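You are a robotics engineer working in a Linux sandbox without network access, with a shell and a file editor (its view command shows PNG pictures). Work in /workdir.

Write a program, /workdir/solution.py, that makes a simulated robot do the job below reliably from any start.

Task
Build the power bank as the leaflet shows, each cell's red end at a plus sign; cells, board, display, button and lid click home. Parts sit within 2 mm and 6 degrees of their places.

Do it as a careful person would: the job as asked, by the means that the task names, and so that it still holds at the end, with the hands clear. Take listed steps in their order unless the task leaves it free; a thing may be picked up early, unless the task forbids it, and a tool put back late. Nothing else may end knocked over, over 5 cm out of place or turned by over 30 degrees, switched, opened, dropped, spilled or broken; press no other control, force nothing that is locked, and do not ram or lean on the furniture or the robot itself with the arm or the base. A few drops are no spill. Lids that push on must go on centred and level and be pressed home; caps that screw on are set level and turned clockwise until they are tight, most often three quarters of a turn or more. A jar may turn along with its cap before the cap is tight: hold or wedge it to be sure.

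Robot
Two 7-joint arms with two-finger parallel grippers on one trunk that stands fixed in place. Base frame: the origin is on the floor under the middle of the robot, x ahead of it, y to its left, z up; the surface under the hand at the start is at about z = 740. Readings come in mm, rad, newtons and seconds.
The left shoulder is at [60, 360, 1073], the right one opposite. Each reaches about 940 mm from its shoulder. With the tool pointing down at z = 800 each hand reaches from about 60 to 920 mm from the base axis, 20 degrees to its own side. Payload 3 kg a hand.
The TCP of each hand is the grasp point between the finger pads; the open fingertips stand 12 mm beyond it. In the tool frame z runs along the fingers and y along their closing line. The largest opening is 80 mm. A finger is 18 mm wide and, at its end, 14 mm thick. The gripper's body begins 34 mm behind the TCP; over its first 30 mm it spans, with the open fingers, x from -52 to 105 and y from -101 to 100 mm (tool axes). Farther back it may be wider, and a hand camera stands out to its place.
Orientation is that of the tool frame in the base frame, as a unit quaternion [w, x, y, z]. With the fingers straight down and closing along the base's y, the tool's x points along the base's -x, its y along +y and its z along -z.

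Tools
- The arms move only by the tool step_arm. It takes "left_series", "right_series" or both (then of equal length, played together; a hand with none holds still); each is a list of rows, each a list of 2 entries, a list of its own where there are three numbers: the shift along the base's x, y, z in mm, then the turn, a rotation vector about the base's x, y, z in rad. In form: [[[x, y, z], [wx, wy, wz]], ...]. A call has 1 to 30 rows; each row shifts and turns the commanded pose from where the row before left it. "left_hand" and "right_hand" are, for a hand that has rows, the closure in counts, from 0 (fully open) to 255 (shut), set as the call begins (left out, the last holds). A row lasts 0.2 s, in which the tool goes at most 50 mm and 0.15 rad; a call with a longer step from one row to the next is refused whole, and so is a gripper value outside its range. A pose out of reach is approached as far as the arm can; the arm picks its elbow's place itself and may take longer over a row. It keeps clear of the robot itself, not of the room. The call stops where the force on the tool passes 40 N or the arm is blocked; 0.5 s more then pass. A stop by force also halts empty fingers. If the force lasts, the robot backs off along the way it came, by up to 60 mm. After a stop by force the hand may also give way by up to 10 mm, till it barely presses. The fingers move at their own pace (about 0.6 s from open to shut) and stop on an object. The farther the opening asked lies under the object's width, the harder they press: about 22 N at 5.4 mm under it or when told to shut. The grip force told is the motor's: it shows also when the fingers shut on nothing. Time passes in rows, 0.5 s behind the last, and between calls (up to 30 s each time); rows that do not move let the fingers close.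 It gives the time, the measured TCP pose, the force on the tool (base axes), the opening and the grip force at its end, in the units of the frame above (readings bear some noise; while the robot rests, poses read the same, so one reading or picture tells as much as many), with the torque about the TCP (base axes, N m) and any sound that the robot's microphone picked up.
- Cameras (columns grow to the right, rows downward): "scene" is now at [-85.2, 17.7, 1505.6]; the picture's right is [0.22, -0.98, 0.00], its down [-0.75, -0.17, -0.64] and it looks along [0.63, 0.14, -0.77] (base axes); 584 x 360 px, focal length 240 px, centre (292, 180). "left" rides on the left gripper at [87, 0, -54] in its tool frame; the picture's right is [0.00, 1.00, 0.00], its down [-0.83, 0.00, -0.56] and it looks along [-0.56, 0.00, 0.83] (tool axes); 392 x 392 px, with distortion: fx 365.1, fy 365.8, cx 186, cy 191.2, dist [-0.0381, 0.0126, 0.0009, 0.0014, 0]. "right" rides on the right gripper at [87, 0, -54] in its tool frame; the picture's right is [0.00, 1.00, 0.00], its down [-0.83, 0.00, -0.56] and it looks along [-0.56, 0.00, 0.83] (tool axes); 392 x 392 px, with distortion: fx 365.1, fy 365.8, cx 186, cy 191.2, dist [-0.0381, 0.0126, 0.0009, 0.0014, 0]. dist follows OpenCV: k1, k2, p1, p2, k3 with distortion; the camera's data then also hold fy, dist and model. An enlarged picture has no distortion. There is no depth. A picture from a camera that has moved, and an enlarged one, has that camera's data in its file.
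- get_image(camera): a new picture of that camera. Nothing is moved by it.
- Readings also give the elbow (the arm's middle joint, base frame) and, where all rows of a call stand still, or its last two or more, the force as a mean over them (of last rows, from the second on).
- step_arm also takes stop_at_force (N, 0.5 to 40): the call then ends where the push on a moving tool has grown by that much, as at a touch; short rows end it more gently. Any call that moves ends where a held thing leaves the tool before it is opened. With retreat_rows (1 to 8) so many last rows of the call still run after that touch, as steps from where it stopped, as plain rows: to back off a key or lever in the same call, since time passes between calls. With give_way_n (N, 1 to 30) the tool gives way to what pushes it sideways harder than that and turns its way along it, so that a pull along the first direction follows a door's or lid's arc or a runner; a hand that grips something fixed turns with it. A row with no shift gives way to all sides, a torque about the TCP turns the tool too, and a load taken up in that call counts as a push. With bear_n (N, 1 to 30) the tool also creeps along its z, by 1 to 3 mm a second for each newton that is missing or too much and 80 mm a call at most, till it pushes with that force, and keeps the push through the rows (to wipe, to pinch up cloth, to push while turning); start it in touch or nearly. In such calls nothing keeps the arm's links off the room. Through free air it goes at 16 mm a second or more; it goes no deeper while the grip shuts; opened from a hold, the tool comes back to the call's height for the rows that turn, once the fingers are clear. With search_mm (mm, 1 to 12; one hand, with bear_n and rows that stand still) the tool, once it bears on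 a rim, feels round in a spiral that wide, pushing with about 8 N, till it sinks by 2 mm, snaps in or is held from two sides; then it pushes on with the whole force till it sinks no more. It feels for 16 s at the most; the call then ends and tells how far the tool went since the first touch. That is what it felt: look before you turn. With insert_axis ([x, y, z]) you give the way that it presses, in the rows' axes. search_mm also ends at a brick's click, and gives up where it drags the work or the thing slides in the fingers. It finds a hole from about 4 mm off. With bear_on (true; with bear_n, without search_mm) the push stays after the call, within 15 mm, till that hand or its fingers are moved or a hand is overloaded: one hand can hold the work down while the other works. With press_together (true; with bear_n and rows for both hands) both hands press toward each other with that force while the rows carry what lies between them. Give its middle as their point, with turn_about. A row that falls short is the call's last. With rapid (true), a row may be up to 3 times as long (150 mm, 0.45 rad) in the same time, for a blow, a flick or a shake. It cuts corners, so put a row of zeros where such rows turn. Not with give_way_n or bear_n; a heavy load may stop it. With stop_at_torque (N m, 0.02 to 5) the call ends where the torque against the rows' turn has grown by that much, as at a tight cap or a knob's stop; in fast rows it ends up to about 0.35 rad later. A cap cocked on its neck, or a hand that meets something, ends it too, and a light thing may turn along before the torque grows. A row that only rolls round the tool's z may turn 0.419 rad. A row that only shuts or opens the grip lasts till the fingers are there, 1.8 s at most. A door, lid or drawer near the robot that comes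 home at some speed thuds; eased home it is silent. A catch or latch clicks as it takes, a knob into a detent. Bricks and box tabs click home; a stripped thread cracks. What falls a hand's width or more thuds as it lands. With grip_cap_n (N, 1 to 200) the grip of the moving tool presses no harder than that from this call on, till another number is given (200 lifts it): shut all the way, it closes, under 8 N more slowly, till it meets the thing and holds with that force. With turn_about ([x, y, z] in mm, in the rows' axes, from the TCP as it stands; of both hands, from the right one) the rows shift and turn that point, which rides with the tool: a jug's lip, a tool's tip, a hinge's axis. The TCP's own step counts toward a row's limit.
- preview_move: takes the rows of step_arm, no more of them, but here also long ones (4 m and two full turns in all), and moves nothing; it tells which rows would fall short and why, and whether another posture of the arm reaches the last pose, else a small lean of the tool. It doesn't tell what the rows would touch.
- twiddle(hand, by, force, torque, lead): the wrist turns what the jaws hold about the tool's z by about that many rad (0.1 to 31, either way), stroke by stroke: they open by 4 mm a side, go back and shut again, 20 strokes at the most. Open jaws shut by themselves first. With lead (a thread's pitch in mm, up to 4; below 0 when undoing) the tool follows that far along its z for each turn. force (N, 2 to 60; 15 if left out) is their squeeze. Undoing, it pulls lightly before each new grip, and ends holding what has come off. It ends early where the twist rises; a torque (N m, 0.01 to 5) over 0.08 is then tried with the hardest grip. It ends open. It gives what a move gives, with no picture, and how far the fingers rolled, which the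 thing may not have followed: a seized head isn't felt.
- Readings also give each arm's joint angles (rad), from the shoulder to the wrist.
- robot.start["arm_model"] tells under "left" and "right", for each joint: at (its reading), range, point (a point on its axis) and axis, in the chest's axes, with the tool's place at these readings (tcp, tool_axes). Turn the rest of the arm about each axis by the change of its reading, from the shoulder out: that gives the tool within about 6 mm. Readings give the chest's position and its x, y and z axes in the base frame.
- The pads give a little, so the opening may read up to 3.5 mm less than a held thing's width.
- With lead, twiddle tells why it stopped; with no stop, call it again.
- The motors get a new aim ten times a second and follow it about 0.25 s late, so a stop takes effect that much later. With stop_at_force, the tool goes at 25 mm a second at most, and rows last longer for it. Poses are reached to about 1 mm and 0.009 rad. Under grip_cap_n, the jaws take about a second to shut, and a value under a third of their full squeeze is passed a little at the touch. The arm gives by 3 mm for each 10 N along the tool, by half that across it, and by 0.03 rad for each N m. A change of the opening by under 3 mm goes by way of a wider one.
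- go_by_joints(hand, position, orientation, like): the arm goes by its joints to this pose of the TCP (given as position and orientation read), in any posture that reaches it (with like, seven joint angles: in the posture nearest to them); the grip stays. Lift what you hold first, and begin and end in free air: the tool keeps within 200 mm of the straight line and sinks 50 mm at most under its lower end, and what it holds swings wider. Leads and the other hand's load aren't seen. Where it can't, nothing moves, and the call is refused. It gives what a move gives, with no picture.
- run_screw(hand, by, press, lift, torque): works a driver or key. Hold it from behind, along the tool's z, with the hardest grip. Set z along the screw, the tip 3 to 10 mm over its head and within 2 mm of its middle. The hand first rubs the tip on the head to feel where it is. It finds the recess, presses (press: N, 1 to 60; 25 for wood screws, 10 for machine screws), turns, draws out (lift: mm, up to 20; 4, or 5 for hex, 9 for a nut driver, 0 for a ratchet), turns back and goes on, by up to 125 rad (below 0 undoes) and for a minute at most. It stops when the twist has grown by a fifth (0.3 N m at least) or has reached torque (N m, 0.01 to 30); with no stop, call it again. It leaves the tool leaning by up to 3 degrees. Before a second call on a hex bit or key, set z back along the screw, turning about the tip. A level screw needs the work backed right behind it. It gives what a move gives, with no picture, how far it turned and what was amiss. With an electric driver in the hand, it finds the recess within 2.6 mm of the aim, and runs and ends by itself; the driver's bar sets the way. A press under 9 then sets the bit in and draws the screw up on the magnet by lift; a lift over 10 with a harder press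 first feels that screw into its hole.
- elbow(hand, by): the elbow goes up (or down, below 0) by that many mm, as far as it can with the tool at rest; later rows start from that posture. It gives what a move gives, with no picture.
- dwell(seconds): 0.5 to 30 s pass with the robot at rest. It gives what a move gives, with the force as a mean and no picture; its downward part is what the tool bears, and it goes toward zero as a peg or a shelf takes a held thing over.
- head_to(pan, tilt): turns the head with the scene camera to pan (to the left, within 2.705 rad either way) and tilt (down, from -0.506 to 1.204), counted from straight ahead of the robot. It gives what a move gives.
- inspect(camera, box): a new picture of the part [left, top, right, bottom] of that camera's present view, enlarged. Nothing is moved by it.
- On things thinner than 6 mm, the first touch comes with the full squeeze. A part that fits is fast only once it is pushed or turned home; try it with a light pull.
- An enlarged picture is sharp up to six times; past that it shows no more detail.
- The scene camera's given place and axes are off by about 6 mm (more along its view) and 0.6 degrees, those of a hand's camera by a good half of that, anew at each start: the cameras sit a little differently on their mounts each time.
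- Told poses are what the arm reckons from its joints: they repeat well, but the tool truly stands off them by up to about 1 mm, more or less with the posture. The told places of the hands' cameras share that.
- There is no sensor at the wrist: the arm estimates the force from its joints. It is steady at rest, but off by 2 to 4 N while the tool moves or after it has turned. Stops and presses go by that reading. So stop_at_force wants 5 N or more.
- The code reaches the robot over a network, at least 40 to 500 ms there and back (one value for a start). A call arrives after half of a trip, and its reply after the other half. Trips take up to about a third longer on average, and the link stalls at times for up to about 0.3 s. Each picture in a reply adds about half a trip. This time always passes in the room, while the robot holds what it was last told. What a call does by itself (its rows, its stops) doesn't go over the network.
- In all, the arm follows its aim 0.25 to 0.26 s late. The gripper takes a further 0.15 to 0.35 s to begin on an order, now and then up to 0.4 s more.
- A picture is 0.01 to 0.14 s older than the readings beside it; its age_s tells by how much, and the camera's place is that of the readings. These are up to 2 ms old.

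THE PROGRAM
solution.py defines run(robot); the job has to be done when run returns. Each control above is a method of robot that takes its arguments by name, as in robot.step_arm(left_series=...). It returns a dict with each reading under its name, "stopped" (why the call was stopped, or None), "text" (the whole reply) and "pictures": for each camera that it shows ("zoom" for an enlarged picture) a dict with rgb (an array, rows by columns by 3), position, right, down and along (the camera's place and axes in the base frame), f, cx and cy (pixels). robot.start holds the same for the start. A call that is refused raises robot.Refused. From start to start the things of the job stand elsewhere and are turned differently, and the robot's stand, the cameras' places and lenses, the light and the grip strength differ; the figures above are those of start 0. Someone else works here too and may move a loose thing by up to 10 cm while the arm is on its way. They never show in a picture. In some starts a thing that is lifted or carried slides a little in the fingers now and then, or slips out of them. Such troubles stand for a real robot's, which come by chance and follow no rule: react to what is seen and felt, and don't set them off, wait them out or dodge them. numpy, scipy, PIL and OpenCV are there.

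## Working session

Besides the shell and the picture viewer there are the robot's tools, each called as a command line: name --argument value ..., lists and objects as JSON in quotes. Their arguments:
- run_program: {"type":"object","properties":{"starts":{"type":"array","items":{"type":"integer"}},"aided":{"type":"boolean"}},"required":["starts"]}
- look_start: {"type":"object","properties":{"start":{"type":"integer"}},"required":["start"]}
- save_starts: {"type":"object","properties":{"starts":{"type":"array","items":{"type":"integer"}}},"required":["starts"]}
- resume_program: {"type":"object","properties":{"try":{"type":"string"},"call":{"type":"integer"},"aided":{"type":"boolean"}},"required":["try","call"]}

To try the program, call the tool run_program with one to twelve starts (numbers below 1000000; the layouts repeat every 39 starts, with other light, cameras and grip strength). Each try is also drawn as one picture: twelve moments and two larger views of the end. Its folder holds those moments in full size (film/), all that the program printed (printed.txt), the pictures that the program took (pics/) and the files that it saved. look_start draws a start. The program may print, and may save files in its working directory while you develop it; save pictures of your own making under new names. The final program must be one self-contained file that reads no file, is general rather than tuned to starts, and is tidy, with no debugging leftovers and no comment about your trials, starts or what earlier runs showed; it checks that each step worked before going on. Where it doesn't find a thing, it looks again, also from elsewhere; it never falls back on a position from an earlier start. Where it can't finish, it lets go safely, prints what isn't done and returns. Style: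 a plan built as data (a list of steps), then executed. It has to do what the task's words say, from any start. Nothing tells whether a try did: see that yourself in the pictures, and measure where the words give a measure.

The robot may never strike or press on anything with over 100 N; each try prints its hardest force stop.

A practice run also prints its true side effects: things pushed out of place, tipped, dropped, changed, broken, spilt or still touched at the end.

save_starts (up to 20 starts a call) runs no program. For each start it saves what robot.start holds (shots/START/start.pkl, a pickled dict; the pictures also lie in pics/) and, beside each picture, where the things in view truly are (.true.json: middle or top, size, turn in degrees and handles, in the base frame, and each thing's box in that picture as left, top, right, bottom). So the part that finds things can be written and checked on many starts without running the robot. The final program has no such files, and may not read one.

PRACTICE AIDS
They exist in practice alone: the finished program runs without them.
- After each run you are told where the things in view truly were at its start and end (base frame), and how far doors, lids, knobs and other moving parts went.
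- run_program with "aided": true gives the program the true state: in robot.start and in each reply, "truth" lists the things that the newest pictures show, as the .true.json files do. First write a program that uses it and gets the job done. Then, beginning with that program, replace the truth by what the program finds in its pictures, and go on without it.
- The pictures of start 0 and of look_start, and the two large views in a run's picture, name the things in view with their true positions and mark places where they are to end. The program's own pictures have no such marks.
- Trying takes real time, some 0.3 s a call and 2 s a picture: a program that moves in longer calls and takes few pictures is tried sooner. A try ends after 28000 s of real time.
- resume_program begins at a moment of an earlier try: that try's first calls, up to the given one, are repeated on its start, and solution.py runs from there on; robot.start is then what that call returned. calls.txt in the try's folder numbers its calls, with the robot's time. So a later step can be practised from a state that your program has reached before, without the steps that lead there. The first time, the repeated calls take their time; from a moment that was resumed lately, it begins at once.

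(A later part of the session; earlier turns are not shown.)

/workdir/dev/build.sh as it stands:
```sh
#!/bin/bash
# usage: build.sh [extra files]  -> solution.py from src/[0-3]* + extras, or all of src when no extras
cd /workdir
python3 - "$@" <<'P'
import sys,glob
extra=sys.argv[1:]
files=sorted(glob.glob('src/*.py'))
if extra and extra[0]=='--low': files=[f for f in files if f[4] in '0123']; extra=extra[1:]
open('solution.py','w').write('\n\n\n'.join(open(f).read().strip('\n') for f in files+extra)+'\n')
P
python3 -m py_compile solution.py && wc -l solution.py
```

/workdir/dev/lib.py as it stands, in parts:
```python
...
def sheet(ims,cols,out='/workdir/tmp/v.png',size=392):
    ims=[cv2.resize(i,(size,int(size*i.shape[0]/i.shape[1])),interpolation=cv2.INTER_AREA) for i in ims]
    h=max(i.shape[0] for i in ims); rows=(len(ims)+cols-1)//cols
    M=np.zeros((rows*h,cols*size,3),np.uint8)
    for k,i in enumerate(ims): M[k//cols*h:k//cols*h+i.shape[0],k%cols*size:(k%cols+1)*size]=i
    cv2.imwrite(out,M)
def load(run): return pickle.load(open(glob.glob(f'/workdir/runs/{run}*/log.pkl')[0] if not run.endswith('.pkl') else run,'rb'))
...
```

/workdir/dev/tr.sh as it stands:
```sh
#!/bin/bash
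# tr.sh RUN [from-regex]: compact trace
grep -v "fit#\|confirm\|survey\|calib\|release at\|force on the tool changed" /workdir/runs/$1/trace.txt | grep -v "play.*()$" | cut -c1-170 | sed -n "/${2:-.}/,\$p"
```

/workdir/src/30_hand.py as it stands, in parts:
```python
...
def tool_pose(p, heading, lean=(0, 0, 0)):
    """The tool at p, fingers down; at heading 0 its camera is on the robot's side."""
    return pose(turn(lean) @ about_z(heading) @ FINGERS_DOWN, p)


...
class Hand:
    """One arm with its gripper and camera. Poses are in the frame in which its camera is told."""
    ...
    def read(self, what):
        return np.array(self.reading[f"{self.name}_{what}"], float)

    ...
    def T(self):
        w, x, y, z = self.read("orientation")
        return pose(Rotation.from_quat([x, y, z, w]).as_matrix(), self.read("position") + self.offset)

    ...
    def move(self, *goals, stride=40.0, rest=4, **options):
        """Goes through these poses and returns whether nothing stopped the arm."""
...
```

run_program --starts '[5,10,12,14,16,29,32,35]'

```text
start 5: the program ran to its end; ended at 744 s after 381 calls; force stops 0; side effects: none; picture: runs/026_start5/film.png
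truly, at the start (base frame, mm): power bank case middle [724.0, 62.0, 747.0], turned 103.0 degrees; contact bridge middle [748.0, -111.0, 752.0], turned -70.0 degrees; port plate middle [762.0, -151.0, 753.0], turned -70.0 degrees; torch plate middle [776.0, -190.0, 753.0], turned -70.0 degrees; round cell middle [555.0, 330.0, 753.0], turned 85.0 degrees; round cell middle [691.0, 206.0, 749.0], turned -26.0 degrees; round cell middle [837.0, 384.0, 749.0], turned -45.0 degrees; round cell middle [806.0, 167.0, 749.0], turned -91.0 degrees; charging board middle [615.0, 95.0, 747.0], turned -120.0 degrees; charge display middle [702.0, -204.0, 754.0], turned -70.0 degrees; button cap middle [629.0, -199.0, 756.0], turned -70.0 degrees; power bank lid middle [523.0, -51.0, 747.0], turned 85.0 degrees; fittings board middle [696.0, -174.0, 745.0], turned -70.0 degrees; torch lamp middle [638.0, -352.0, 754.0], turned -90.0 degrees; main board middle [575.0, -390.0, 752.0], turned -90.0 degrees; round loudspeaker middle [688.0, -352.0, 754.0], turned -90.0 degrees
truly, at the end (base frame, mm): power bank case middle [642.0, -8.0, 747.0], turned 64.0 degrees; port plate middle [681.0, 71.0, 751.0], turned -116.0 degrees; torch plate middle [603.0, -87.0, 751.0], turned -116.0 degrees; round cell middle [610.0, -48.0, 751.0], turned 64.0 degrees; round cell middle [630.0, -58.0, 751.0], turned 64.0 degrees; round cell middle [641.0, 15.0, 751.0], turned 64.0 degrees; round cell middle [661.0, 5.0, 751.0], turned 64.0 degrees; charging board middle [673.0, 55.0, 753.0], turned 64.0 degrees; charge display middle [666.0, 54.0, 758.0], turned -115.0 degrees; button cap middle [683.0, 46.0, 760.0], turned -50.0 degrees; power bank lid middle [642.0, -8.0, 758.0], turned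 64.0 degrees
contact bridge: the case is not where it was
first near cell: the left hand stopped on its way: stopped in row 11 (left hand): the held thing left the tool; the commanded pose is now the measured one
seated 11 t=744

start 10: the program ran to its end; ended at 838 s after 366 calls; force stops 0; side effects: none; picture: runs/026_start10/film.png
truly, at the start (base frame, mm): power bank case middle [773.0, 88.0, 747.0], turned -61.0 degrees; contact bridge middle [729.0, -57.0, 752.0], turned -66.0 degrees; port plate middle [746.0, -96.0, 753.0], turned -66.0 degrees; torch plate middle [763.0, -134.0, 753.0], turned -66.0 degrees; round cell middle [612.0, 382.0, 753.0], turned 98.0 degrees; round cell middle [663.0, 372.0, 753.0], turned -82.0 degrees; round cell middle [729.0, 306.0, 751.0], turned 99.0 degrees; round cell middle [810.0, 227.0, 749.0], turned -152.0 degrees; charging board middle [652.0, 274.0, 747.0], turned -169.0 degrees; charge display middle [690.0, -153.0, 754.0], turned -66.0 degrees; button cap middle [616.0, -153.0, 756.0], turned -66.0 degrees; power bank lid middle [557.0, 89.0, 747.0], turned 149.0 degrees; torch lamp middle [638.0, -302.0, 754.0], turned -90.0 degrees; round loudspeaker middle [688.0, -302.0, 754.0], turned -90.0 degrees; fittings board middle [682.0, -124.0, 745.0], turned -66.0 degrees; main board middle [575.0, -340.0, 752.0], turned -90.0 degrees
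truly, at the end (base frame, mm): power bank case middle [607.0, 179.0, 747.0], turned -44.0 degrees; port plate middle [670.0, 117.0, 751.0], turned -44.0 degrees; round cell middle [564.0, 205.0, 751.0], turned -44.0 degrees; round cell middle [630.0, 172.0, 751.0], turned -44.0 degrees; round cell middle [580.0, 220.0, 751.0], turned -44.0 degrees; round cell middle [614.0, 156.0, 751.0], turned -44.0 degrees; charging board middle [657.0, 130.0, 753.0], turned -45.0 degrees; charge display middle [659.0, 137.0, 758.0], turned -44.0 degrees; button cap middle [645.0, 123.0, 761.0], turned -64.0 degrees; power bank lid middle [607.0, 179.0, 758.0], turned -44.0 degrees
seated 11 t=838

start 12: the program ran to its end; ended at 744 s after 365 calls; force stops 0; side effects: none; picture: runs/026_start12/film.png
truly, at the start (base frame, mm): power bank case middle [791.0, 79.0, 747.0], turned 127.0 degrees; contact bridge middle [771.0, -69.0, 752.0], turned -55.0 degrees; port plate middle [795.0, -103.0, 753.0], turned -55.0 degrees; torch plate middle [819.0, -138.0, 753.0], turned -55.0 degrees; round cell middle [592.0, 317.0, 753.0], turned -83.0 degrees; round cell middle [642.0, 322.0, 753.0], turned -83.0 degrees; round cell middle [692.0, 328.0, 753.0], turned -83.0 degrees; round cell middle [860.0, 298.0, 749.0], turned -55.0 degrees; charging board middle [560.0, -133.0, 747.0], turned 133.0 degrees; charge display middle [751.0, -171.0, 754.0], turned -55.0 degrees; button cap middle [679.0, -185.0, 756.0], turned -55.0 degrees; power bank lid middle [604.0, 101.0, 747.0], turned 38.0 degrees; cell board middle [667.0, 325.0, 746.0], turned -83.0 degrees; main board middle [625.0, -390.0, 752.0], turned -90.0 degrees; torch lamp middle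 [688.0, -352.0, 754.0], turned -90.0 degrees; earpiece middle [688.0, -390.0, 753.0], turned -90.0 degrees
truly, at the end (base frame, mm): power bank case middle [655.0, -20.0, 747.0], turned 63.0 degrees; port plate middle [695.0, 58.0, 751.0], turned -118.0 degrees; torch plate middle [615.0, -98.0, 751.0], turned -117.0 degrees; round cell middle [642.0, -69.0, 751.0], turned 63.0 degrees; round cell middle [654.0, 3.0, 751.0], turned 63.0 degrees; round cell middle [674.0, -6.0, 751.0], turned 63.0 degrees; round cell middle [622.0, -59.0, 751.0], turned 63.0 degrees; charge display middle [680.0, 42.0, 758.0], turned -118.0 degrees; button cap middle [697.0, 33.0, 760.0], turned -41.0 degrees; power bank lid middle [655.0, -20.0, 758.0], turned 63.0 degrees
torch plate: the case is not where it was
seated 11 t=744

start 14: the program ran to its end; ended at 618 s after 346 calls; force stops 0; side effects: none; picture: runs/026_start14/film.png
truly, at the start (base frame, mm): power bank case middle [812.0, 98.0, 747.0], turned -57.0 degrees; contact bridge middle [831.0, -168.0, 752.0], turned -115.0 degrees; port plate middle [813.0, -206.0, 753.0], turned -115.0 degrees; torch plate middle [795.0, -244.0, 753.0], turned -115.0 degrees; round cell middle [591.0, 264.0, 753.0], turned -63.0 degrees; round cell middle [669.0, 280.0, 753.0], turned -90.0 degrees; round cell middle [719.0, 280.0, 753.0], turned -90.0 degrees; round cell middle [750.0, 349.0, 749.0], turned 22.0 degrees; charging board middle [624.0, -20.0, 747.0], turned -41.0 degrees; charge display middle [732.0, -201.0, 754.0], turned -115.0 degrees; button cap middle [685.0, -145.0, 756.0], turned -115.0 degrees; power bank lid middle [622.0, 108.0, 747.0], turned 37.0 degrees; cell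 board middle [694.0, 280.0, 746.0], turned -90.0 degrees; torch lamp middle [688.0, -352.0, 754.0], turned -90.0 degrees; round loudspeaker middle [738.0, -352.0, 754.0], turned -90.0 degrees; main board middle [625.0, -390.0, 752.0], turned -90.0 degrees
truly, at the end (base frame, mm): power bank case middle [558.0, -87.0, 747.0], turned -94.0 degrees; port plate middle [552.0, -175.0, 751.0], turned -94.0 degrees; torch plate middle [564.0, 1.0, 751.0], turned -94.0 degrees; round cell middle [545.0, -107.0, 751.0], turned -94.0 degrees; round cell middle [572.0, -39.0, 752.0], turned -94.0 degrees; round cell middle [567.0, -109.0, 751.0], turned -94.0 degrees; round cell middle [550.0, -37.0, 752.0], turned -94.0 degrees; charge display middle [559.0, -153.0, 758.0], turned -94.0 degrees; button cap middle [540.0, -152.0, 760.0], turned -95.0 degrees; power bank lid middle [558.0, -87.0, 758.0], turned -94.0 degrees
lid: the lid is not where it was
seated 11 t=618

start 16: the program ran to its end; ended at 656 s after 343 calls; force stops 0; side effects: none; picture: runs/026_start16/film.png
truly, at the start (base frame, mm): power bank case middle [679.0, 4.0, 747.0], turned 180.0 degrees; contact bridge middle [746.0, -173.0, 752.0], turned -122.0 degrees; port plate middle [723.0, -208.0, 753.0], turned -122.0 degrees; torch plate middle [701.0, -244.0, 753.0], turned -122.0 degrees; round cell middle [598.0, 156.0, 749.0], turned -62.0 degrees; round cell middle [747.0, 158.0, 752.0], turned 48.0 degrees; round cell middle [809.0, 288.0, 751.0], turned -121.0 degrees; round cell middle [879.0, 279.0, 752.0], turned 71.0 degrees; charging board middle [710.0, -374.0, 747.0], turned -65.0 degrees; charge display middle [644.0, -193.0, 754.0], turned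 -122.0 degrees; button cap middle [603.0, -132.0, 756.0], turned -122.0 degrees; power bank lid middle [523.0, 89.0, 747.0], turned 84.0 degrees; fittings board middle [664.0, -171.0, 745.0], turned -122.0 degrees; torch lamp middle [638.0, -452.0, 754.0], turned -90.0 degrees; main board middle [575.0, -490.0, 752.0], turned -90.0 degrees; round loudspeaker middle [688.0, -452.0, 754.0], turned -90.0 degrees
truly, at the end (base frame, mm): power bank case middle [679.0, 21.0, 747.0], turned 105.0 degrees; port plate middle [656.0, 106.0, 751.0], turned -75.0 degrees; torch plate middle [702.0, -64.0, 751.0], turned -74.0 degrees; round cell middle [703.0, -25.0, 751.0], turned 105.0 degrees; round cell middle [681.0, -31.0, 751.0], turned 105.0 degrees; round cell middle [663.0, 36.0, 751.0], turned 105.0 degrees; round cell middle [684.0, 44.0, 751.0], turned 105.0 degrees; charge display middle [655.0, 83.0, 758.0], turned -75.0 degrees; button cap middle [674.0, 88.0, 760.0], turned -139.0 degrees; power bank lid middle [679.0, 20.0, 758.0], turned 105.0 degrees
seated 11 t=656

start 29: the program ran to its end; ended at 636 s after 350 calls; force stops 0; side effects: none; picture: runs/026_start29/film.png
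truly, at the start (base frame, mm): power bank case middle [831.0, -57.0, 747.0], turned 93.0 degrees; contact bridge middle [808.0, -191.0, 752.0], turned -88.0 degrees; port plate middle [809.0, -233.0, 753.0], turned -88.0 degrees; torch plate middle [811.0, -275.0, 753.0], turned -88.0 degrees; round cell middle [631.0, 115.0, 749.0], turned -158.0 degrees; round cell middle [666.0, 308.0, 751.0], turned 119.0 degrees; round cell middle [795.0, 384.0, 749.0], turned -86.0 degrees; round cell middle [769.0, 178.0, 752.0], turned 76.0 degrees; charging board middle [716.0, -48.0, 747.0], turned 7.0 degrees; charge display middle [736.0, -266.0, 754.0], turned -88.0 degrees; button cap middle [667.0, -239.0, 756.0], turned -88.0 degrees; power bank lid middle [604.0, -18.0, 747.0], turned -53.0 degrees; main board middle [625.0, -440.0, 752.0], turned -90.0 degrees; torch lamp middle [688.0, -402.0, 754.0], turned -90.0 degrees; earpiece middle [688.0, -440.0, 753.0], turned -90.0 degrees; microphone middle [688.0, -480.0, 753.0], turned -90.0 degrees
truly, at the end (base frame, mm): power bank case middle [554.0, -151.0, 747.0], turned 92.0 degrees; port plate middle [551.0, -65.0, 751.0], turned -88.0 degrees; torch plate middle [557.0, -241.0, 751.0], turned -88.0 degrees; round cell middle [545.0, -202.0, 751.0], turned 92.0 degrees; round cell middle [565.0, -132.0, 751.0], turned 92.0 degrees; round cell middle [542.0, -133.0, 751.0], turned 92.0 degrees; round cell middle [567.0, -201.0, 751.0], turned 92.0 degrees; charging board middle [552.0, -81.0, 753.0], turned 92.0 degrees; charge display middle [546.0, -85.0, 758.0], turned -87.0 degrees; button cap middle [565.0, -85.0, 760.0], turned -76.0 degrees; power bank lid middle [554.0, -152.0, 758.0], turned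 92.0 degrees
seated 11 t=636

start 32: the program ran to its end; ended at 822 s after 455 calls; force stops 0; side effects: none; picture: runs/026_start32/film.png
truly, at the start (base frame, mm): power bank case middle [703.0, 12.0, 747.0], turned 131.0 degrees; contact bridge middle [647.0, -206.0, 752.0], turned -90.0 degrees; port plate middle [647.0, -248.0, 753.0], turned -90.0 degrees; torch plate middle [648.0, -290.0, 753.0], turned -90.0 degrees; round cell middle [609.0, 324.0, 749.0], turned 146.0 degrees; round cell middle [635.0, 200.0, 753.0], turned -90.0 degrees; round cell middle [677.0, 316.0, 749.0], turned 1.0 degrees; round cell middle [821.0, 280.0, 749.0], turned -90.0 degrees; charging board middle [836.0, 24.0, 747.0], turned -2.0 degrees; charge display middle [572.0, -278.0, 754.0], turned -90.0 degrees; button cap middle [505.0, -248.0, 756.0], turned -90.0 degrees; power bank lid middle [523.0, -67.0, 747.0], turned 60.0 degrees; fittings board middle [577.0, -248.0, 745.0], turned -90.0 degrees; cell board middle [660.0, 200.0, 746.0], turned -90.0 degrees; main board middle [575.0, -490.0, 752.0], turned -90.0 degrees; round loudspeaker middle [688.0, -452.0, 754.0], turned -90.0 degrees
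truly, at the end (base frame, mm): power bank case middle [662.0, 37.0, 747.0], turned 136.0 degrees; port plate middle [599.0, 98.0, 751.0], turned -44.0 degrees; round cell middle [640.0, 43.0, 751.0], turned 136.0 degrees; round cell middle [691.0, -6.0, 751.0], turned 136.0 degrees; round cell middle [656.0, 58.0, 751.0], turned 136.0 degrees; round cell middle [706.0, 10.0, 751.0], turned 136.0 degrees; charging board middle [612.0, 85.0, 753.0], turned 136.0 degrees; charge display middle [610.0, 78.0, 758.0], turned -44.0 degrees; button cap middle [623.0, 92.0, 760.0], turned -80.0 degrees; power bank lid middle [663.0, 37.0, 758.0], turned 136.0 degrees
first near cell: the left hand stopped on its way: stopped in row 15 (left hand): the held thing left the tool; the commanded pose is now the measured one
first near cell: the arm was stopped while looking round
first near cell: the cell is not where it was
display: the right hand stopped on its way: stopped in row 8 (right hand): the held thing left the tool; the commanded pose is now the measured one
seated 11 t=822

start 35: the program ran to its end; ended at 900 s after 416 calls; force stops 0; side effects: none; picture: runs/026_start35/film.png
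truly, at the start (base frame, mm): power bank case middle [660.0, 13.0, 747.0], turned -111.0 degrees; contact bridge middle [741.0, -244.0, 752.0], turned -113.0 degrees; port plate middle [725.0, -283.0, 753.0], turned -113.0 degrees; torch plate middle [709.0, -321.0, 753.0], turned -113.0 degrees; round cell middle [506.0, 280.0, 749.0], turned 166.0 degrees; round cell middle [779.0, 303.0, 749.0], turned 149.0 degrees; round cell middle [718.0, 198.0, 753.0], turned -89.0 degrees; round cell middle [829.0, 227.0, 751.0], turned -149.0 degrees; charging board middle [608.0, -135.0, 747.0], turned -20.0 degrees; charge display middle [644.0, -282.0, 754.0], turned -113.0 degrees; button cap middle [594.0, -228.0, 756.0], turned -113.0 degrees; power bank lid middle [478.0, -108.0, 747.0], turned -81.0 degrees; cell board middle [693.0, 198.0, 746.0], turned -89.0 degrees; fittings board middle [660.0, -256.0, 745.0], turned -113.0 degrees; main board middle [575.0, -490.0, 752.0], turned -90.0 degrees; torch lamp middle [638.0, -452.0, 754.0], turned -90.0 degrees
truly, at the end (base frame, mm): power bank case middle [660.0, 9.0, 747.0], turned -91.0 degrees; port plate middle [658.0, -79.0, 751.0], turned -91.0 degrees; round cell middle [671.0, -12.0, 751.0], turned -91.0 degrees; round cell middle [650.0, 59.0, 751.0], turned -91.0 degrees; round cell middle [649.0, -11.0, 751.0], turned -91.0 degrees; charge display middle [665.0, -58.0, 758.0], turned -91.0 degrees; button cap middle [646.0, -57.0, 760.0], turned -123.0 degrees; power bank lid middle [660.0, 9.0, 758.0], turned -91.0 degrees
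contact bridge: the right hand stopped on its way: stopped in row 13 (right hand): the held thing left the tool; the commanded pose is now the measured one
second near cell: the left hand stopped on its way: stopped in row 14 (left hand): the held thing left the tool; the commanded pose is now the measured one
seated 11 t=899
```

```bash
cd /workdir; cp -r src tmp/src_v2; for s in 5 32 35; do echo "#### $s"; dev/tr.sh 026_start$s | grep -B4 -A7 '!!' | cut -c1-150; done
```

```text
#### 5
===== contact bridge t=0
  !! pick the case is not where it was
===== contact bridge t=65
  picked case left cost 0.70 w 47.70 twist -10.84
  lowered [0.08 0.07 0.72 -0.15 -0.16 -0.14]
  shifted case 0.70 [644.0 -6.00 740.0 0.00 0.00 60.00]
  case at [642.7 -8.03 740.1 -0.10 0.33 59.97]
  picked contact bridge right cost 0.02 w 39.70 twist 45.02
  inhand [-0.25 -0.01 1.50 0.04 0.31 -0.18]
--
  offset (0.84 -0.22 0.89 0.64) {'snap'}
===== first near cell t=233
  picked cell left cost 0.45 w 63.80 twist -92.12
      play t=255 [747.2 255.1 801.9] aim [747.2 255.1 801.9] F [-1.10 -1.90 0.30] w 13.90 stopped in row 11 (left hand): the held thing left the tool;
  !! travel the left hand stopped on its way: stopped in row 11 (left hand): the held thing left the tool; the commanded pose is now the measured one
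  !! carry the cell left the fingers
===== first near cell t=263
  picked cell left cost 0.10 w 63.80 twist -82.35
  inhand [-0.14 -1.04 -0.45 0.14 0.58 -0.91]
  aligned [-0.33 0.77 26.53 -0.44 0.25 0.22]
  lowered [-0.02 0.09 0.39 -0.44 0.25 0.22]
  offset (0.39 7.08 0.77 0.78) set()
  pressed 14 {'snap'}
#### 32
  offset (0.94 -0.01 0.83 0.83) {'snap'}
===== first near cell t=207
  picked cell left cost 1.45 w 16.90 twist 14.25
      play t=227 [503.6 232.2 782.0] aim [503.6 232.2 782.0] F [-0.80 -0.20 2.80] w 0.00 stopped in row 15 (left hand): the held thing left the tool; 
  !! travel the left hand stopped on its way: stopped in row 15 (left hand): the held thing left the tool; the commanded pose is now the measured one
===== first near cell t=232
      play t=267 [700.0 286.7 936.5] aim [700.0 286.7 936.5] F [-1.10 -1.30 0.10] w 79.80 stopped in row 5 (left hand): the arm was blocked (forearm o
===== first near cell t=267
      play t=270 [520.0 380.2 1219.6] aim [520.0 380.0 1220.0] F [0.90 -0.90 -1.60] w 79.80  (hardest press of base, trunk or arm so far: 36 N stops s
      play t=274 [389.8 -58.95 937.3] aim [390.0 -60.00 937.0] F [0.60 0.80 -1.20] w 79.60  (hardest press of base, trunk or arm so far: 36 N stops so
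      play t=277 [545.7 -59.80 937.3] aim [545.0 -60.00 937.0] F [1.90 -0.20 -1.00] w 79.60  (hardest press of base, trunk or arm so far: 36 N stops s
      play t=280 [700.6 -59.47 936.7] aim [700.0 -60.00 937.0] F [1.70 0.90 -1.80] w 79.60  (hardest press of base, trunk or arm so far: 36 N stops so
--
      play t=307 [390.1 400.0 937.3] aim [390.0 400.0 937.0] F [-0.20 -0.20 -0.40] w 79.80  (hardest press of base, trunk or arm so far: 36 N stops so
      play t=313 [467.7 259.8 879.7] aim [467.4 259.6 880.0] F [-0.20 -0.50 -0.20] w 79.80  (hardest press of base, trunk or arm so far: 36 N stops so
      play t=317 [519.7 379.7 1220.6] aim [520.0 380.0 1220.0] F [1.30 -1.10 -1.90] w 79.80  (hardest press of base, trunk or arm so far: 36 N stops s
      play t=322 [502.6 232.2 795.8] aim [502.4 231.5 795.6] F [1.60 0.80 -0.30] w 79.60  (hardest press of base, trunk or arm so far: 36 N stops so f
  !! pick the cell is not where it was
===== first near cell t=322
      play t=328 [520.1 -380.0 1219.4] aim [520.0 -380.0 1220.0] F [1.50 -0.10 -0.40] w 79.60  (hardest press of base, trunk or arm so far: 36 N stops
      play t=332 [470.3 200.2 879.9] aim [470.8 199.5 880.0] F [-0.50 -0.60 -2.70] w 79.80  (hardest press of base, trunk or arm so far: 36 N stops so
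      play t=336 [519.4 379.9 1219.3] aim [520.0 380.0 1220.0] F [-0.10 0.20 -2.90] w 79.80  (hardest press of base, trunk or arm so far: 36 N stops s
      play t=340 [494.1 145.3 796.0] aim [493.8 145.2 796.0] F [1.60 -0.10 -1.70] w 79.60  (hardest press of base, trunk or arm so far: 36 N stops so 
      play t=342 [494.4 146.8 785.6] aim [494.2 147.1 784.9] F [1.40 0.20 -1.40] w 79.60  (hardest press of base, trunk or arm so far: 36 N stops so f
      play t=344 [494.3 147.0 763.3] aim [494.2 147.1 762.9] F [0.40 -0.20 1.30] w 79.60  (hardest press of base, trunk or arm so far: 36 N stops so f
--
      play t=514 [570.9 -277.6 763.6] aim [571.2 -277.5 763.9] F [-0.80 -0.40 -0.70] w 19.80  (hardest press of base, trunk or arm so far: 36 N stops 
      play t=515 [570.3 -278.0 782.9] aim [571.2 -277.5 783.9] F [-1.60 0.50 -0.50] w 19.80  (hardest press of base, trunk or arm so far: 36 N stops s
  picked display right cost 0.02 w 19.80 twist 36.04
      play t=517 [584.0 -133.7 788.6] aim [584.0 -133.7 788.6] F [-0.90 0.70 -1.40] w 0.00 stopped in row 8 (right hand): the held thing left the tool
  !! travel the right hand stopped on its way: stopped in row 8 (right hand): the held thing left the tool; the commanded pose is now the measured one
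      play t=519 [584.3 -135.0 788.5] aim [584.0 -133.7 788.6] F [-0.40 -0.60 -0.60] w 27.00  (hardest press of base, trunk or arm so far: 36 N stops 
      play t=521 [584.6 -135.8 817.0] aim [584.0 -133.7 816.6] F [-0.80 -0.30 -0.80] w 27.00  (hardest press of base, trunk or arm so far: 36 N stops 
===== display t=521
      play t=526 [520.7 -381.9 1219.6] aim [520.0 -380.0 1220.0] F [0.50 0.40 -2.20] w 80.00  (hardest press of base, trunk or arm so far: 36 N stops 
      play t=530 [390.3 170.5 936.4] aim [390.0 170.0 937.0] F [1.00 1.90 -1.10] w 79.60  (hardest press of base, trunk or arm so far: 36 N stops so f
      play t=532 [545.3 170.0 936.5] aim [545.0 170.0 937.0] F [-0.60 1.90 -3.00] w 79.60  (hardest press of base, trunk or arm so far: 36 N stops so 
      play t=535 [699.8 170.3 935.9] aim [700.0 170.0 937.0] F [0.40 -0.40 -2.20] w 79.60  (hardest press of base, trunk or arm so far: 36 N stops so 
#### 35
  shifted case 0.14 [658.0 8.00 740.0 0.00 0.00 -90.00]
  case at [657.6 8.83 740.3 0.01 0.12 -90.07]
  picked contact bridge right cost 0.00 w 39.80 twist 12.81
      play t=132 [659.0 16.25 798.9] aim [659.0 16.25 798.9] F [-0.90 1.00 -0.50] w 0.00 stopped in row 13 (right hand): the held thing left the tool 
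  !! travel the right hand stopped on its way: stopped in row 13 (right hand): the held thing left the tool; the commanded pose is now the measured on
===== contact bridge t=137
  picked contact bridge right cost 1.00 w 39.80 twist 12.22
  inhand [-0.14 -0.01 0.71 -0.19 0.09 0.09]
  aligned [0.48 -0.41 26.47 0.10 -0.10 -0.35]
  lowered [0.29 0.18 -0.13 0.10 -0.10 -0.35]
  offset (0.35 0.34 0.80 0.88) set()
===== first far cell t=226
--
  offset (0.28 -0.19 0.89 0.76) {'snap'}
===== second near cell t=379
  picked cell left cost 0.85 w 63.90 twist -3.64
      play t=402 [679.4 59.61 800.6] aim [679.4 59.61 800.6] F [1.40 -2.10 1.70] w 0.00 stopped in row 14 (left hand): the held thing left the tool; (
  !! travel the left hand stopped on its way: stopped in row 14 (left hand): the held thing left the tool; the commanded pose is now the measured one
===== second near cell t=407
  picked cell right cost 3.24 w 16.90 twist -28.05
  lowered [0.71 0.76 1.05 0.05 0.00 -0.26]
  shifted cell 3.24 [588.0 -48.00 749.2 0.00 0.00 -90.00]
  picked cell right cost 0.11 w 63.90 twist -76.50
  inhand [-0.11 -0.76 -0.10 0.23 -0.07 0.26]
  aligned [-0.30 0.09 27.03 -0.05 -0.08 0.11]
```

```bash
cd /workdir; grep -n "t=2[3-6][0-9]\|blocked" runs/026_start32/trace.txt | head -5 | cut -c1-420; grep -l "hardest press" runs/0*/trace.txt; ls runs/026_start32/film; grep -n " 26[0-9]\.[0-9] s" runs/026_start32/calls.txt; python3 - <<'P'
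import pickle,numpy as np
b,s=pickle.load(open('runs/026_start32/bench.pkl','rb')); print(b['front'],b['left'],b['foot'][150:300:8])
P
```

```text
131:===== first near cell t=232
132:      play t=267 [700.0 286.7 936.5] aim [700.0 286.7 936.5] F [-1.10 -1.30 0.10] w 79.80 stopped in row 5 (left hand): the arm was blocked (forearm o (the left forearm leant on something, up to 88 N hardest press of base, trunk or arm so far: 36 N stops so far: 1 stopped in row 5 (left hand): the arm was blocked (forearm on something outside); the comm)
134:===== first near cell t=267
runs/021_start10/trace.txt
runs/021_start12/trace.txt
runs/021_start14/trace.txt
runs/021_start16/trace.txt
runs/021_start18/trace.txt
runs/021_start23/trace.txt
runs/021_start29/trace.txt
runs/021_start32/trace.txt
runs/021_start34/trace.txt
runs/021_start35/trace.txt
runs/021_start5/trace.txt
runs/026_start32/trace.txt
00_0s.png
01_35s.png
02_61s.png
03_100s.png
04_151s.png
05_190s.png
06_267s.png
07_336s.png
08_462s.png
09_637s.png
10_711s.png
11_822s.png
147:147 262.2 s step_arm
148:148 262.2 s inspect
149:149 264.7 s step_arm
150:150 264.7 s inspect
151:151 267.2 s step_arm
456.0 416.0 [904. 904. 904. 908. 908. 912. 912. 916. 920. 920. 996. 996. 996. 996.
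 996. 996. 996. 996. 996.]
```

```bash
cd /workdir; python3 - <<'P'
import sys; sys.path.insert(0,'dev')
from lib import *
L=load('026_start32')
idx=[i for i,e in enumerate(L) if e['who'] in('survey',)]
print([(i,L[i]['hand'][0],np.round(L[i]['tool'][:2,3])) for i in idx[12:24]])
sheet([cv2.imread('runs/026_start32/film/'+f) for f in ('05_190s.png','06_267s.png')],2,size=600)
P
sed -n 118,131p runs/026_start32/trace.txt | cut -c1-150
```

```text
[(41, 'r', array([390., -59.])), (42, 'r', array([545., -61.])), (43, 'r', array([700., -61.])), (44, 'r', array([ 700., -290.])), (45, 'r', array([ 545., -290.])), (46, 'r', array([ 390., -290.])), (47, 'l', array([390., 171.])), (48, 'l', array([545., 171.])), (49, 'l', array([700., 170.])), (50, 'r', array([390., -59.])), (51, 'r', array([546., -60.])), (52, 'r', array([700., -59.]))]
  offset (0.94 -0.01 0.83 0.83) {'snap'}
===== first near cell t=207
    fit#39 confirm cell s=0.92 [607.8 323.2 750.0 -0.00 0.07 145.5] d [2.00 -0.06 -1.51 0.08]
    fit#39 confirm cell s=0.92 [607.8 323.2 750.0 0.00 0.08 145.5] d [0.01 -0.00 -0.02 0.01]
    fit#39 confirm cell s=0.92 [607.8 323.2 750.0 0.00 0.09 145.5] d [2.02 -0.06 -1.53 0.10]
    fit#39 confirm cell s=0.92 [607.8 323.2 750.0 -0.00 0.09 145.5] d [0.01 -0.00 -0.01 0.00]
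  confirm cell 0.95
    fit#40 pick cell s=0.87 [608.2 324.1 750.2 -0.00 -0.01 145.5] d [0.41 0.90 0.24 0.09]
    fit#40 pick cell s=0.87 [608.2 324.1 750.3 -0.00 -0.02 145.5] d [0.41 0.91 0.25 0.10]
      play t=220 [608.0 324.1 758.2] aim [608.2 324.1 757.7] F [-0.60 -0.70 0.00] w 31.40  ()
  picked cell left cost 1.45 w 16.90 twist 14.25
      play t=227 [503.6 232.2 782.0] aim [503.6 232.2 782.0] F [-0.80 -0.20 2.80] w 0.00 stopped in row 15 (left hand): the held thing left the tool; 
  !! travel the left hand stopped on its way: stopped in row 15 (left hand): the held thing left the tool; the commanded pose is now the measured one
===== first near cell t=232
```

View /workdir/tmp/v.png

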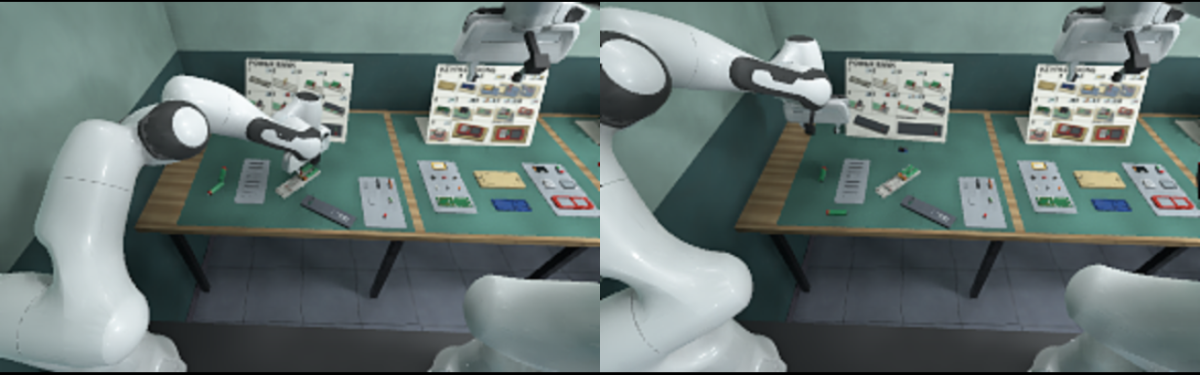

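```bash
cd /workdir; cat > dev/exp7.py <<'P'
def run(robot):
    robot.start.setdefault('pictures',{})['left']=dict(rgb=np.zeros((392,392,3)),f=365,cx=190,cy=190)
    h=Hand(robot,'left')
    def show(tag): print(tag,'t=%.1f'%h.reading['time'],np.round(h.T[:3,3],1),'elbow',np.round(h.read('elbow')),np.round(h.read('joint angles'),2),(h.reading.get('stopped') or '')[:70])
    show('start')
    for k in range(2):
        try: h.reading=robot.elbow(hand='left',by=200); show('up'); print([l for l in h.reading['text'].split('\n') if not l.startswith(('left_','right_','chest','head','time'))])
        except robot.Refused as e: print('refused',e)
    for p,hd in (((700,400,937),0),((390,400,937),0),((600,300,830),-190),((600,0,830),-190),((600,0,830),60),((700,450,830),110),((500,400,830),-170),((520,380,1220),0),((700,300,830),-90),((600,-50,830),0),((520,380,1220),0)):
        h.move(tool_pose(p,hd)); show(hd)
P
dev/build.sh --low dev/exp7.py
```

```text
943 solution.py
```

resume_program --try "026_start32" --call 149

```text
start 32: the program ran to its end; ended at 327 s after 16 calls; force stops 0; side effects: none; picture: runs/027_start32/film.png
truly, at the start (base frame, mm): power bank case middle [703.0, 12.0, 747.0], turned 131.0 degrees; contact bridge middle [647.0, -206.0, 752.0], turned -90.0 degrees; port plate middle [647.0, -248.0, 753.0], turned -90.0 degrees; torch plate middle [648.0, -290.0, 753.0], turned -90.0 degrees; round cell middle [609.0, 324.0, 749.0], turned 146.0 degrees; round cell middle [635.0, 200.0, 753.0], turned -90.0 degrees; round cell middle [677.0, 316.0, 749.0], turned 1.0 degrees; round cell middle [821.0, 280.0, 749.0], turned -90.0 degrees; charging board middle [836.0, 24.0, 747.0], turned -2.0 degrees; charge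 display middle [572.0, -278.0, 754.0], turned -90.0 degrees; button cap middle [505.0, -248.0, 756.0], turned -90.0 degrees; power bank lid middle [523.0, -67.0, 747.0], turned 60.0 degrees; fittings board middle [577.0, -248.0, 745.0], turned -90.0 degrees; cell board middle [660.0, 200.0, 746.0], turned -90.0 degrees; main board middle [575.0, -490.0, 752.0], turned -90.0 degrees; round loudspeaker middle [688.0, -452.0, 754.0], turned -90.0 degrees
truly, at the end (base frame, mm): power bank case middle [660.0, 37.0, 747.0], turned 136.0 degrees; port plate middle [647.0, -248.0, 753.0], turned -90.0 degrees; torch plate middle [648.0, -290.0, 753.0], turned -90.0 degrees; round cell middle [503.0, 232.0, 749.0], turned 91.0 degrees; round cell middle [689.0, -7.0, 751.0], turned 136.0 degrees; round cell middle [677.0, 316.0, 749.0], turned 1.0 degrees; round cell middle [704.0, 10.0, 751.0], turned 136.0 degrees; charging board middle [836.0, 24.0, 747.0], turned -2.0 degrees; charge display middle [572.0, -278.0, 754.0], turned -90.0 degrees; button cap middle [505.0, -248.0, 756.0], turned -90.0 degrees; power bank lid middle [523.0, -67.0, 747.0], turned 60.0 degrees
start t=264.7 [700.  170.3 936.1] elbow [ 308.  399. 1282.] [-0.4   0.69  0.83  1.69 -0.58  1.03  0.63] 
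up t=266.1 [700.1 170.  936.2] elbow [ 287.  336. 1306.] [-0.02  0.53  0.36  1.72 -0.23  0.94  0.42] 
['left hand out of reach, approached as far as the arm can: row 1']
up t=267.0 [700.1 170.1 936.1] elbow [ 287.  336. 1306.] [-0.02  0.53  0.36  1.72 -0.23  0.94  0.43] 
['left hand out of reach, approached as far as the arm can: row 1']
0 t=269.7 [700.6 400.4 937.2] elbow [ 263.  403. 1325.] [-0.31  0.44  0.28  1.84 -0.14  0.88  0.03] 
0 t=272.9 [390.1 400.4 937.1] elbow [   7.  318. 1392.] [-0.35 -0.44  0.26  2.9   0.19  0.68 -0.26] 
-190 t=280.6 [600.2 298.8 830.7] elbow [ 260.  381. 1330.] [-0.24  0.42  0.33  2.24 -0.28  0.52 -3.  ] 
-190 t=283.8 [ 5.999e+02 -4.000e-01  8.303e+02] elbow [ 303.  271. 1272.] [ 0.23  0.67  0.39  1.81 -0.38  0.73 -2.49] 
60 t=293.1 [ 6.000e+02 -3.000e-01  8.309e+02] elbow [ 232.  166. 1272.] [ 0.97  0.68 -0.42  1.81  0.39  0.73  1.39] 
110 t=297.1 [700.1 449.6 831. ] elbow [ 319.  291. 1259.] [ 0.45  0.75 -0.64  1.81  0.62  0.79  1.4 ] 
-170 t=307.5 [499.1 400.  830.6] elbow [ 198.  387. 1368.] [-0.31  0.19  0.2   2.59 -0.13  0.36 -2.96] 
0 t=314.0 [ 518.8  380.3 1220.8] elbow [  43.  319. 1397.] [-0.47 -0.34  0.36  2.03  0.12  1.44 -0.16] 
-90 t=318.2 [699.5 299.7 831. ] elbow [ 312.  396. 1277.] [-0.26  0.65  0.38  1.84 -0.35  0.72 -1.26] 
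0 t=322.3 [599.7 -50.4 830.7] elbow [ 287.  219. 1261.] [ 0.51  0.7   0.16  1.69 -0.15  0.75  0.74] 
0 t=326.9 [ 520.1  380.3 1220.8] elbow [  40.  369. 1399.] [ 0.07 -0.32 -0.1   2.03 -0.02  1.43 -0.02]
```

```bash
cd /workdir; cat > dev/exp7.py <<'P'
def run(robot):
    robot.start.setdefault('pictures',{})['left']=dict(rgb=np.zeros((392,392,3)),f=365,cx=190,cy=190)
    h=Hand(robot,'left')
    def show(tag): print(tag,'t=%.1f'%h.reading['time'],np.round(h.T[:3,3]).astype(int),'elbow',np.round(h.read('elbow')).astype(int),np.round(h.read('joint angles'),2),(h.reading.get('stopped') or '')[:70])
    def reset():
        like=h.read('joint angles'); d=like[2]+0.35
        like+=d*np.array([1,0,-1,0,0,0,0]); like[4]=0.2
        try: h.reading=robot.go_by_joints(hand='left',position=h.read('position').tolist(),orientation=h.read('orientation').tolist(),like=like.tolist()); show('  reset'); print('  ',[l for l in h.reading['text'].split('\n') if not l.startswith(('left_','right_','chest','head','time'))])
        except robot.Refused as e: print('refused',e)
    show('start'); reset()
    for p,hd in (((700,400,880),0),((750,400,830),-190),((400,400,880),0),((450,400,830),-190),((520,380,1220),0),((600,400,830),-190),((600,-100,880),-30)):
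        h.move(tool_pose(p,hd)); show(hd)
        if hd>-100: reset()
P
dev/build.sh --low dev/exp7.py
```

```text
946 solution.py
```

resume_program --try "026_start32" --call 149

```text
start 32: the program ran to its end; ended at 319 s after 17 calls; force stops 0; side effects: none; picture: runs/028_start32/film.png
truly, at the start (base frame, mm): power bank case middle [703.0, 12.0, 747.0], turned 131.0 degrees; contact bridge middle [647.0, -206.0, 752.0], turned -90.0 degrees; port plate middle [647.0, -248.0, 753.0], turned -90.0 degrees; torch plate middle [648.0, -290.0, 753.0], turned -90.0 degrees; round cell middle [609.0, 324.0, 749.0], turned 146.0 degrees; round cell middle [635.0, 200.0, 753.0], turned -90.0 degrees; round cell middle [677.0, 316.0, 749.0], turned 1.0 degrees; round cell middle [821.0, 280.0, 749.0], turned -90.0 degrees; charging board middle [836.0, 24.0, 747.0], turned -2.0 degrees; charge display middle [572.0, -278.0, 754.0], turned -90.0 degrees; button cap middle [505.0, -248.0, 756.0], turned -90.0 degrees; power bank lid middle [523.0, -67.0, 747.0], turned 60.0 degrees; fittings board middle [577.0, -248.0, 745.0], turned -90.0 degrees; cell board middle [660.0, 200.0, 746.0], turned -90.0 degrees; main board middle [575.0, -490.0, 752.0], turned -90.0 degrees; round loudspeaker middle [688.0, -452.0, 754.0], turned -90.0 degrees
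truly, at the end (base frame, mm): power bank case middle [660.0, 37.0, 747.0], turned 136.0 degrees; contact bridge middle [670.0, 26.0, 750.0], turned -44.0 degrees; port plate middle [647.0, -248.0, 753.0], turned -90.0 degrees; torch plate middle [648.0, -290.0, 753.0], turned -90.0 degrees; round cell middle [503.0, 232.0, 749.0], turned 91.0 degrees; round cell middle [689.0, -7.0, 751.0], turned 136.0 degrees; round cell middle [677.0, 316.0, 749.0], turned 1.0 degrees; round cell middle [704.0, 10.0, 751.0], turned 136.0 degrees; charging board middle [836.0, 24.0, 747.0], turned -2.0 degrees; charge display middle [572.0, -278.0, 754.0], turned -90.0 degrees; button cap middle [505.0, -248.0, 756.0], turned -90.0 degrees; power bank lid middle [523.0, -67.0, 747.0], turned 60.0 degrees; fittings board middle [577.0, -248.0, 745.0], turned -90.0 degrees; cell board middle [660.0, 200.0, 746.0], turned -90.0 degrees; torch lamp middle [638.0, -452.0, 754.0], turned -90.0 degrees; round loudspeaker middle [688.0, -452.0, 754.0], turned -90.0 degrees
start t=264.7 [700 170 936] elbow [ 308  399 1282] [-0.4   0.69  0.83  1.69 -0.58  1.03  0.63] 
  reset t=267.1 [700 170 936] elbow [ 269  277 1310] [ 0.44  0.51 -0.18  1.72  0.1   0.92  0.22] 
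   []
0 t=269.8 [700 400 880] elbow [ 289  346 1305] [ 0.14  0.53 -0.22  1.86  0.15  0.77 -0.16] 
  reset t=270.7 [700 400 879] elbow [ 290  334 1304] [ 0.22  0.54 -0.3   1.86  0.22  0.78 -0.2 ] 
   []
-190 t=278.4 [750 400 829] elbow [ 330  425 1245] [-0.33  0.77  0.32  1.61 -0.31  0.81 -3.19] 
0 t=286.1 [400 400 879] elbow [  76  363 1399] [-0.1  -0.2  -0.02  2.91 -0.02  0.43 -0.1 ] 
  reset t=287.0 [400 400 879] elbow [  76  368 1399] [-0.04 -0.21 -0.09  2.91 -0.06  0.43 -0.07] 
   []
-190 t=294.7 [450 400 829] elbow [ 174  364 1379] [ 0.11  0.1  -0.2   2.74  0.08  0.3  -3.47] 
0 t=302.4 [ 520  380 1218] elbow [  39  349 1399] [-0.16 -0.32  0.1   2.04  0.03  1.42 -0.06] 
  reset t=303.8 [ 520  380 1218] elbow [  38  381 1398] [ 0.2  -0.33 -0.2   2.04 -0.07  1.42  0.02] 
   []
-190 t=311.5 [601 400 829] elbow [ 259  346 1332] [ 0.16  0.41 -0.22  2.24  0.18  0.52 -3.52] 
-30 t=317.6 [601 -99 879] elbow [ 212  126 1243] [ 1.16  0.8  -0.57  1.52  0.49  0.96 -0.08] 
  reset t=318.8 [601 -99 880] elbow [ 237  155 1255] [ 0.95  0.73 -0.3   1.52  0.25  0.92  0.05] 
   []
```

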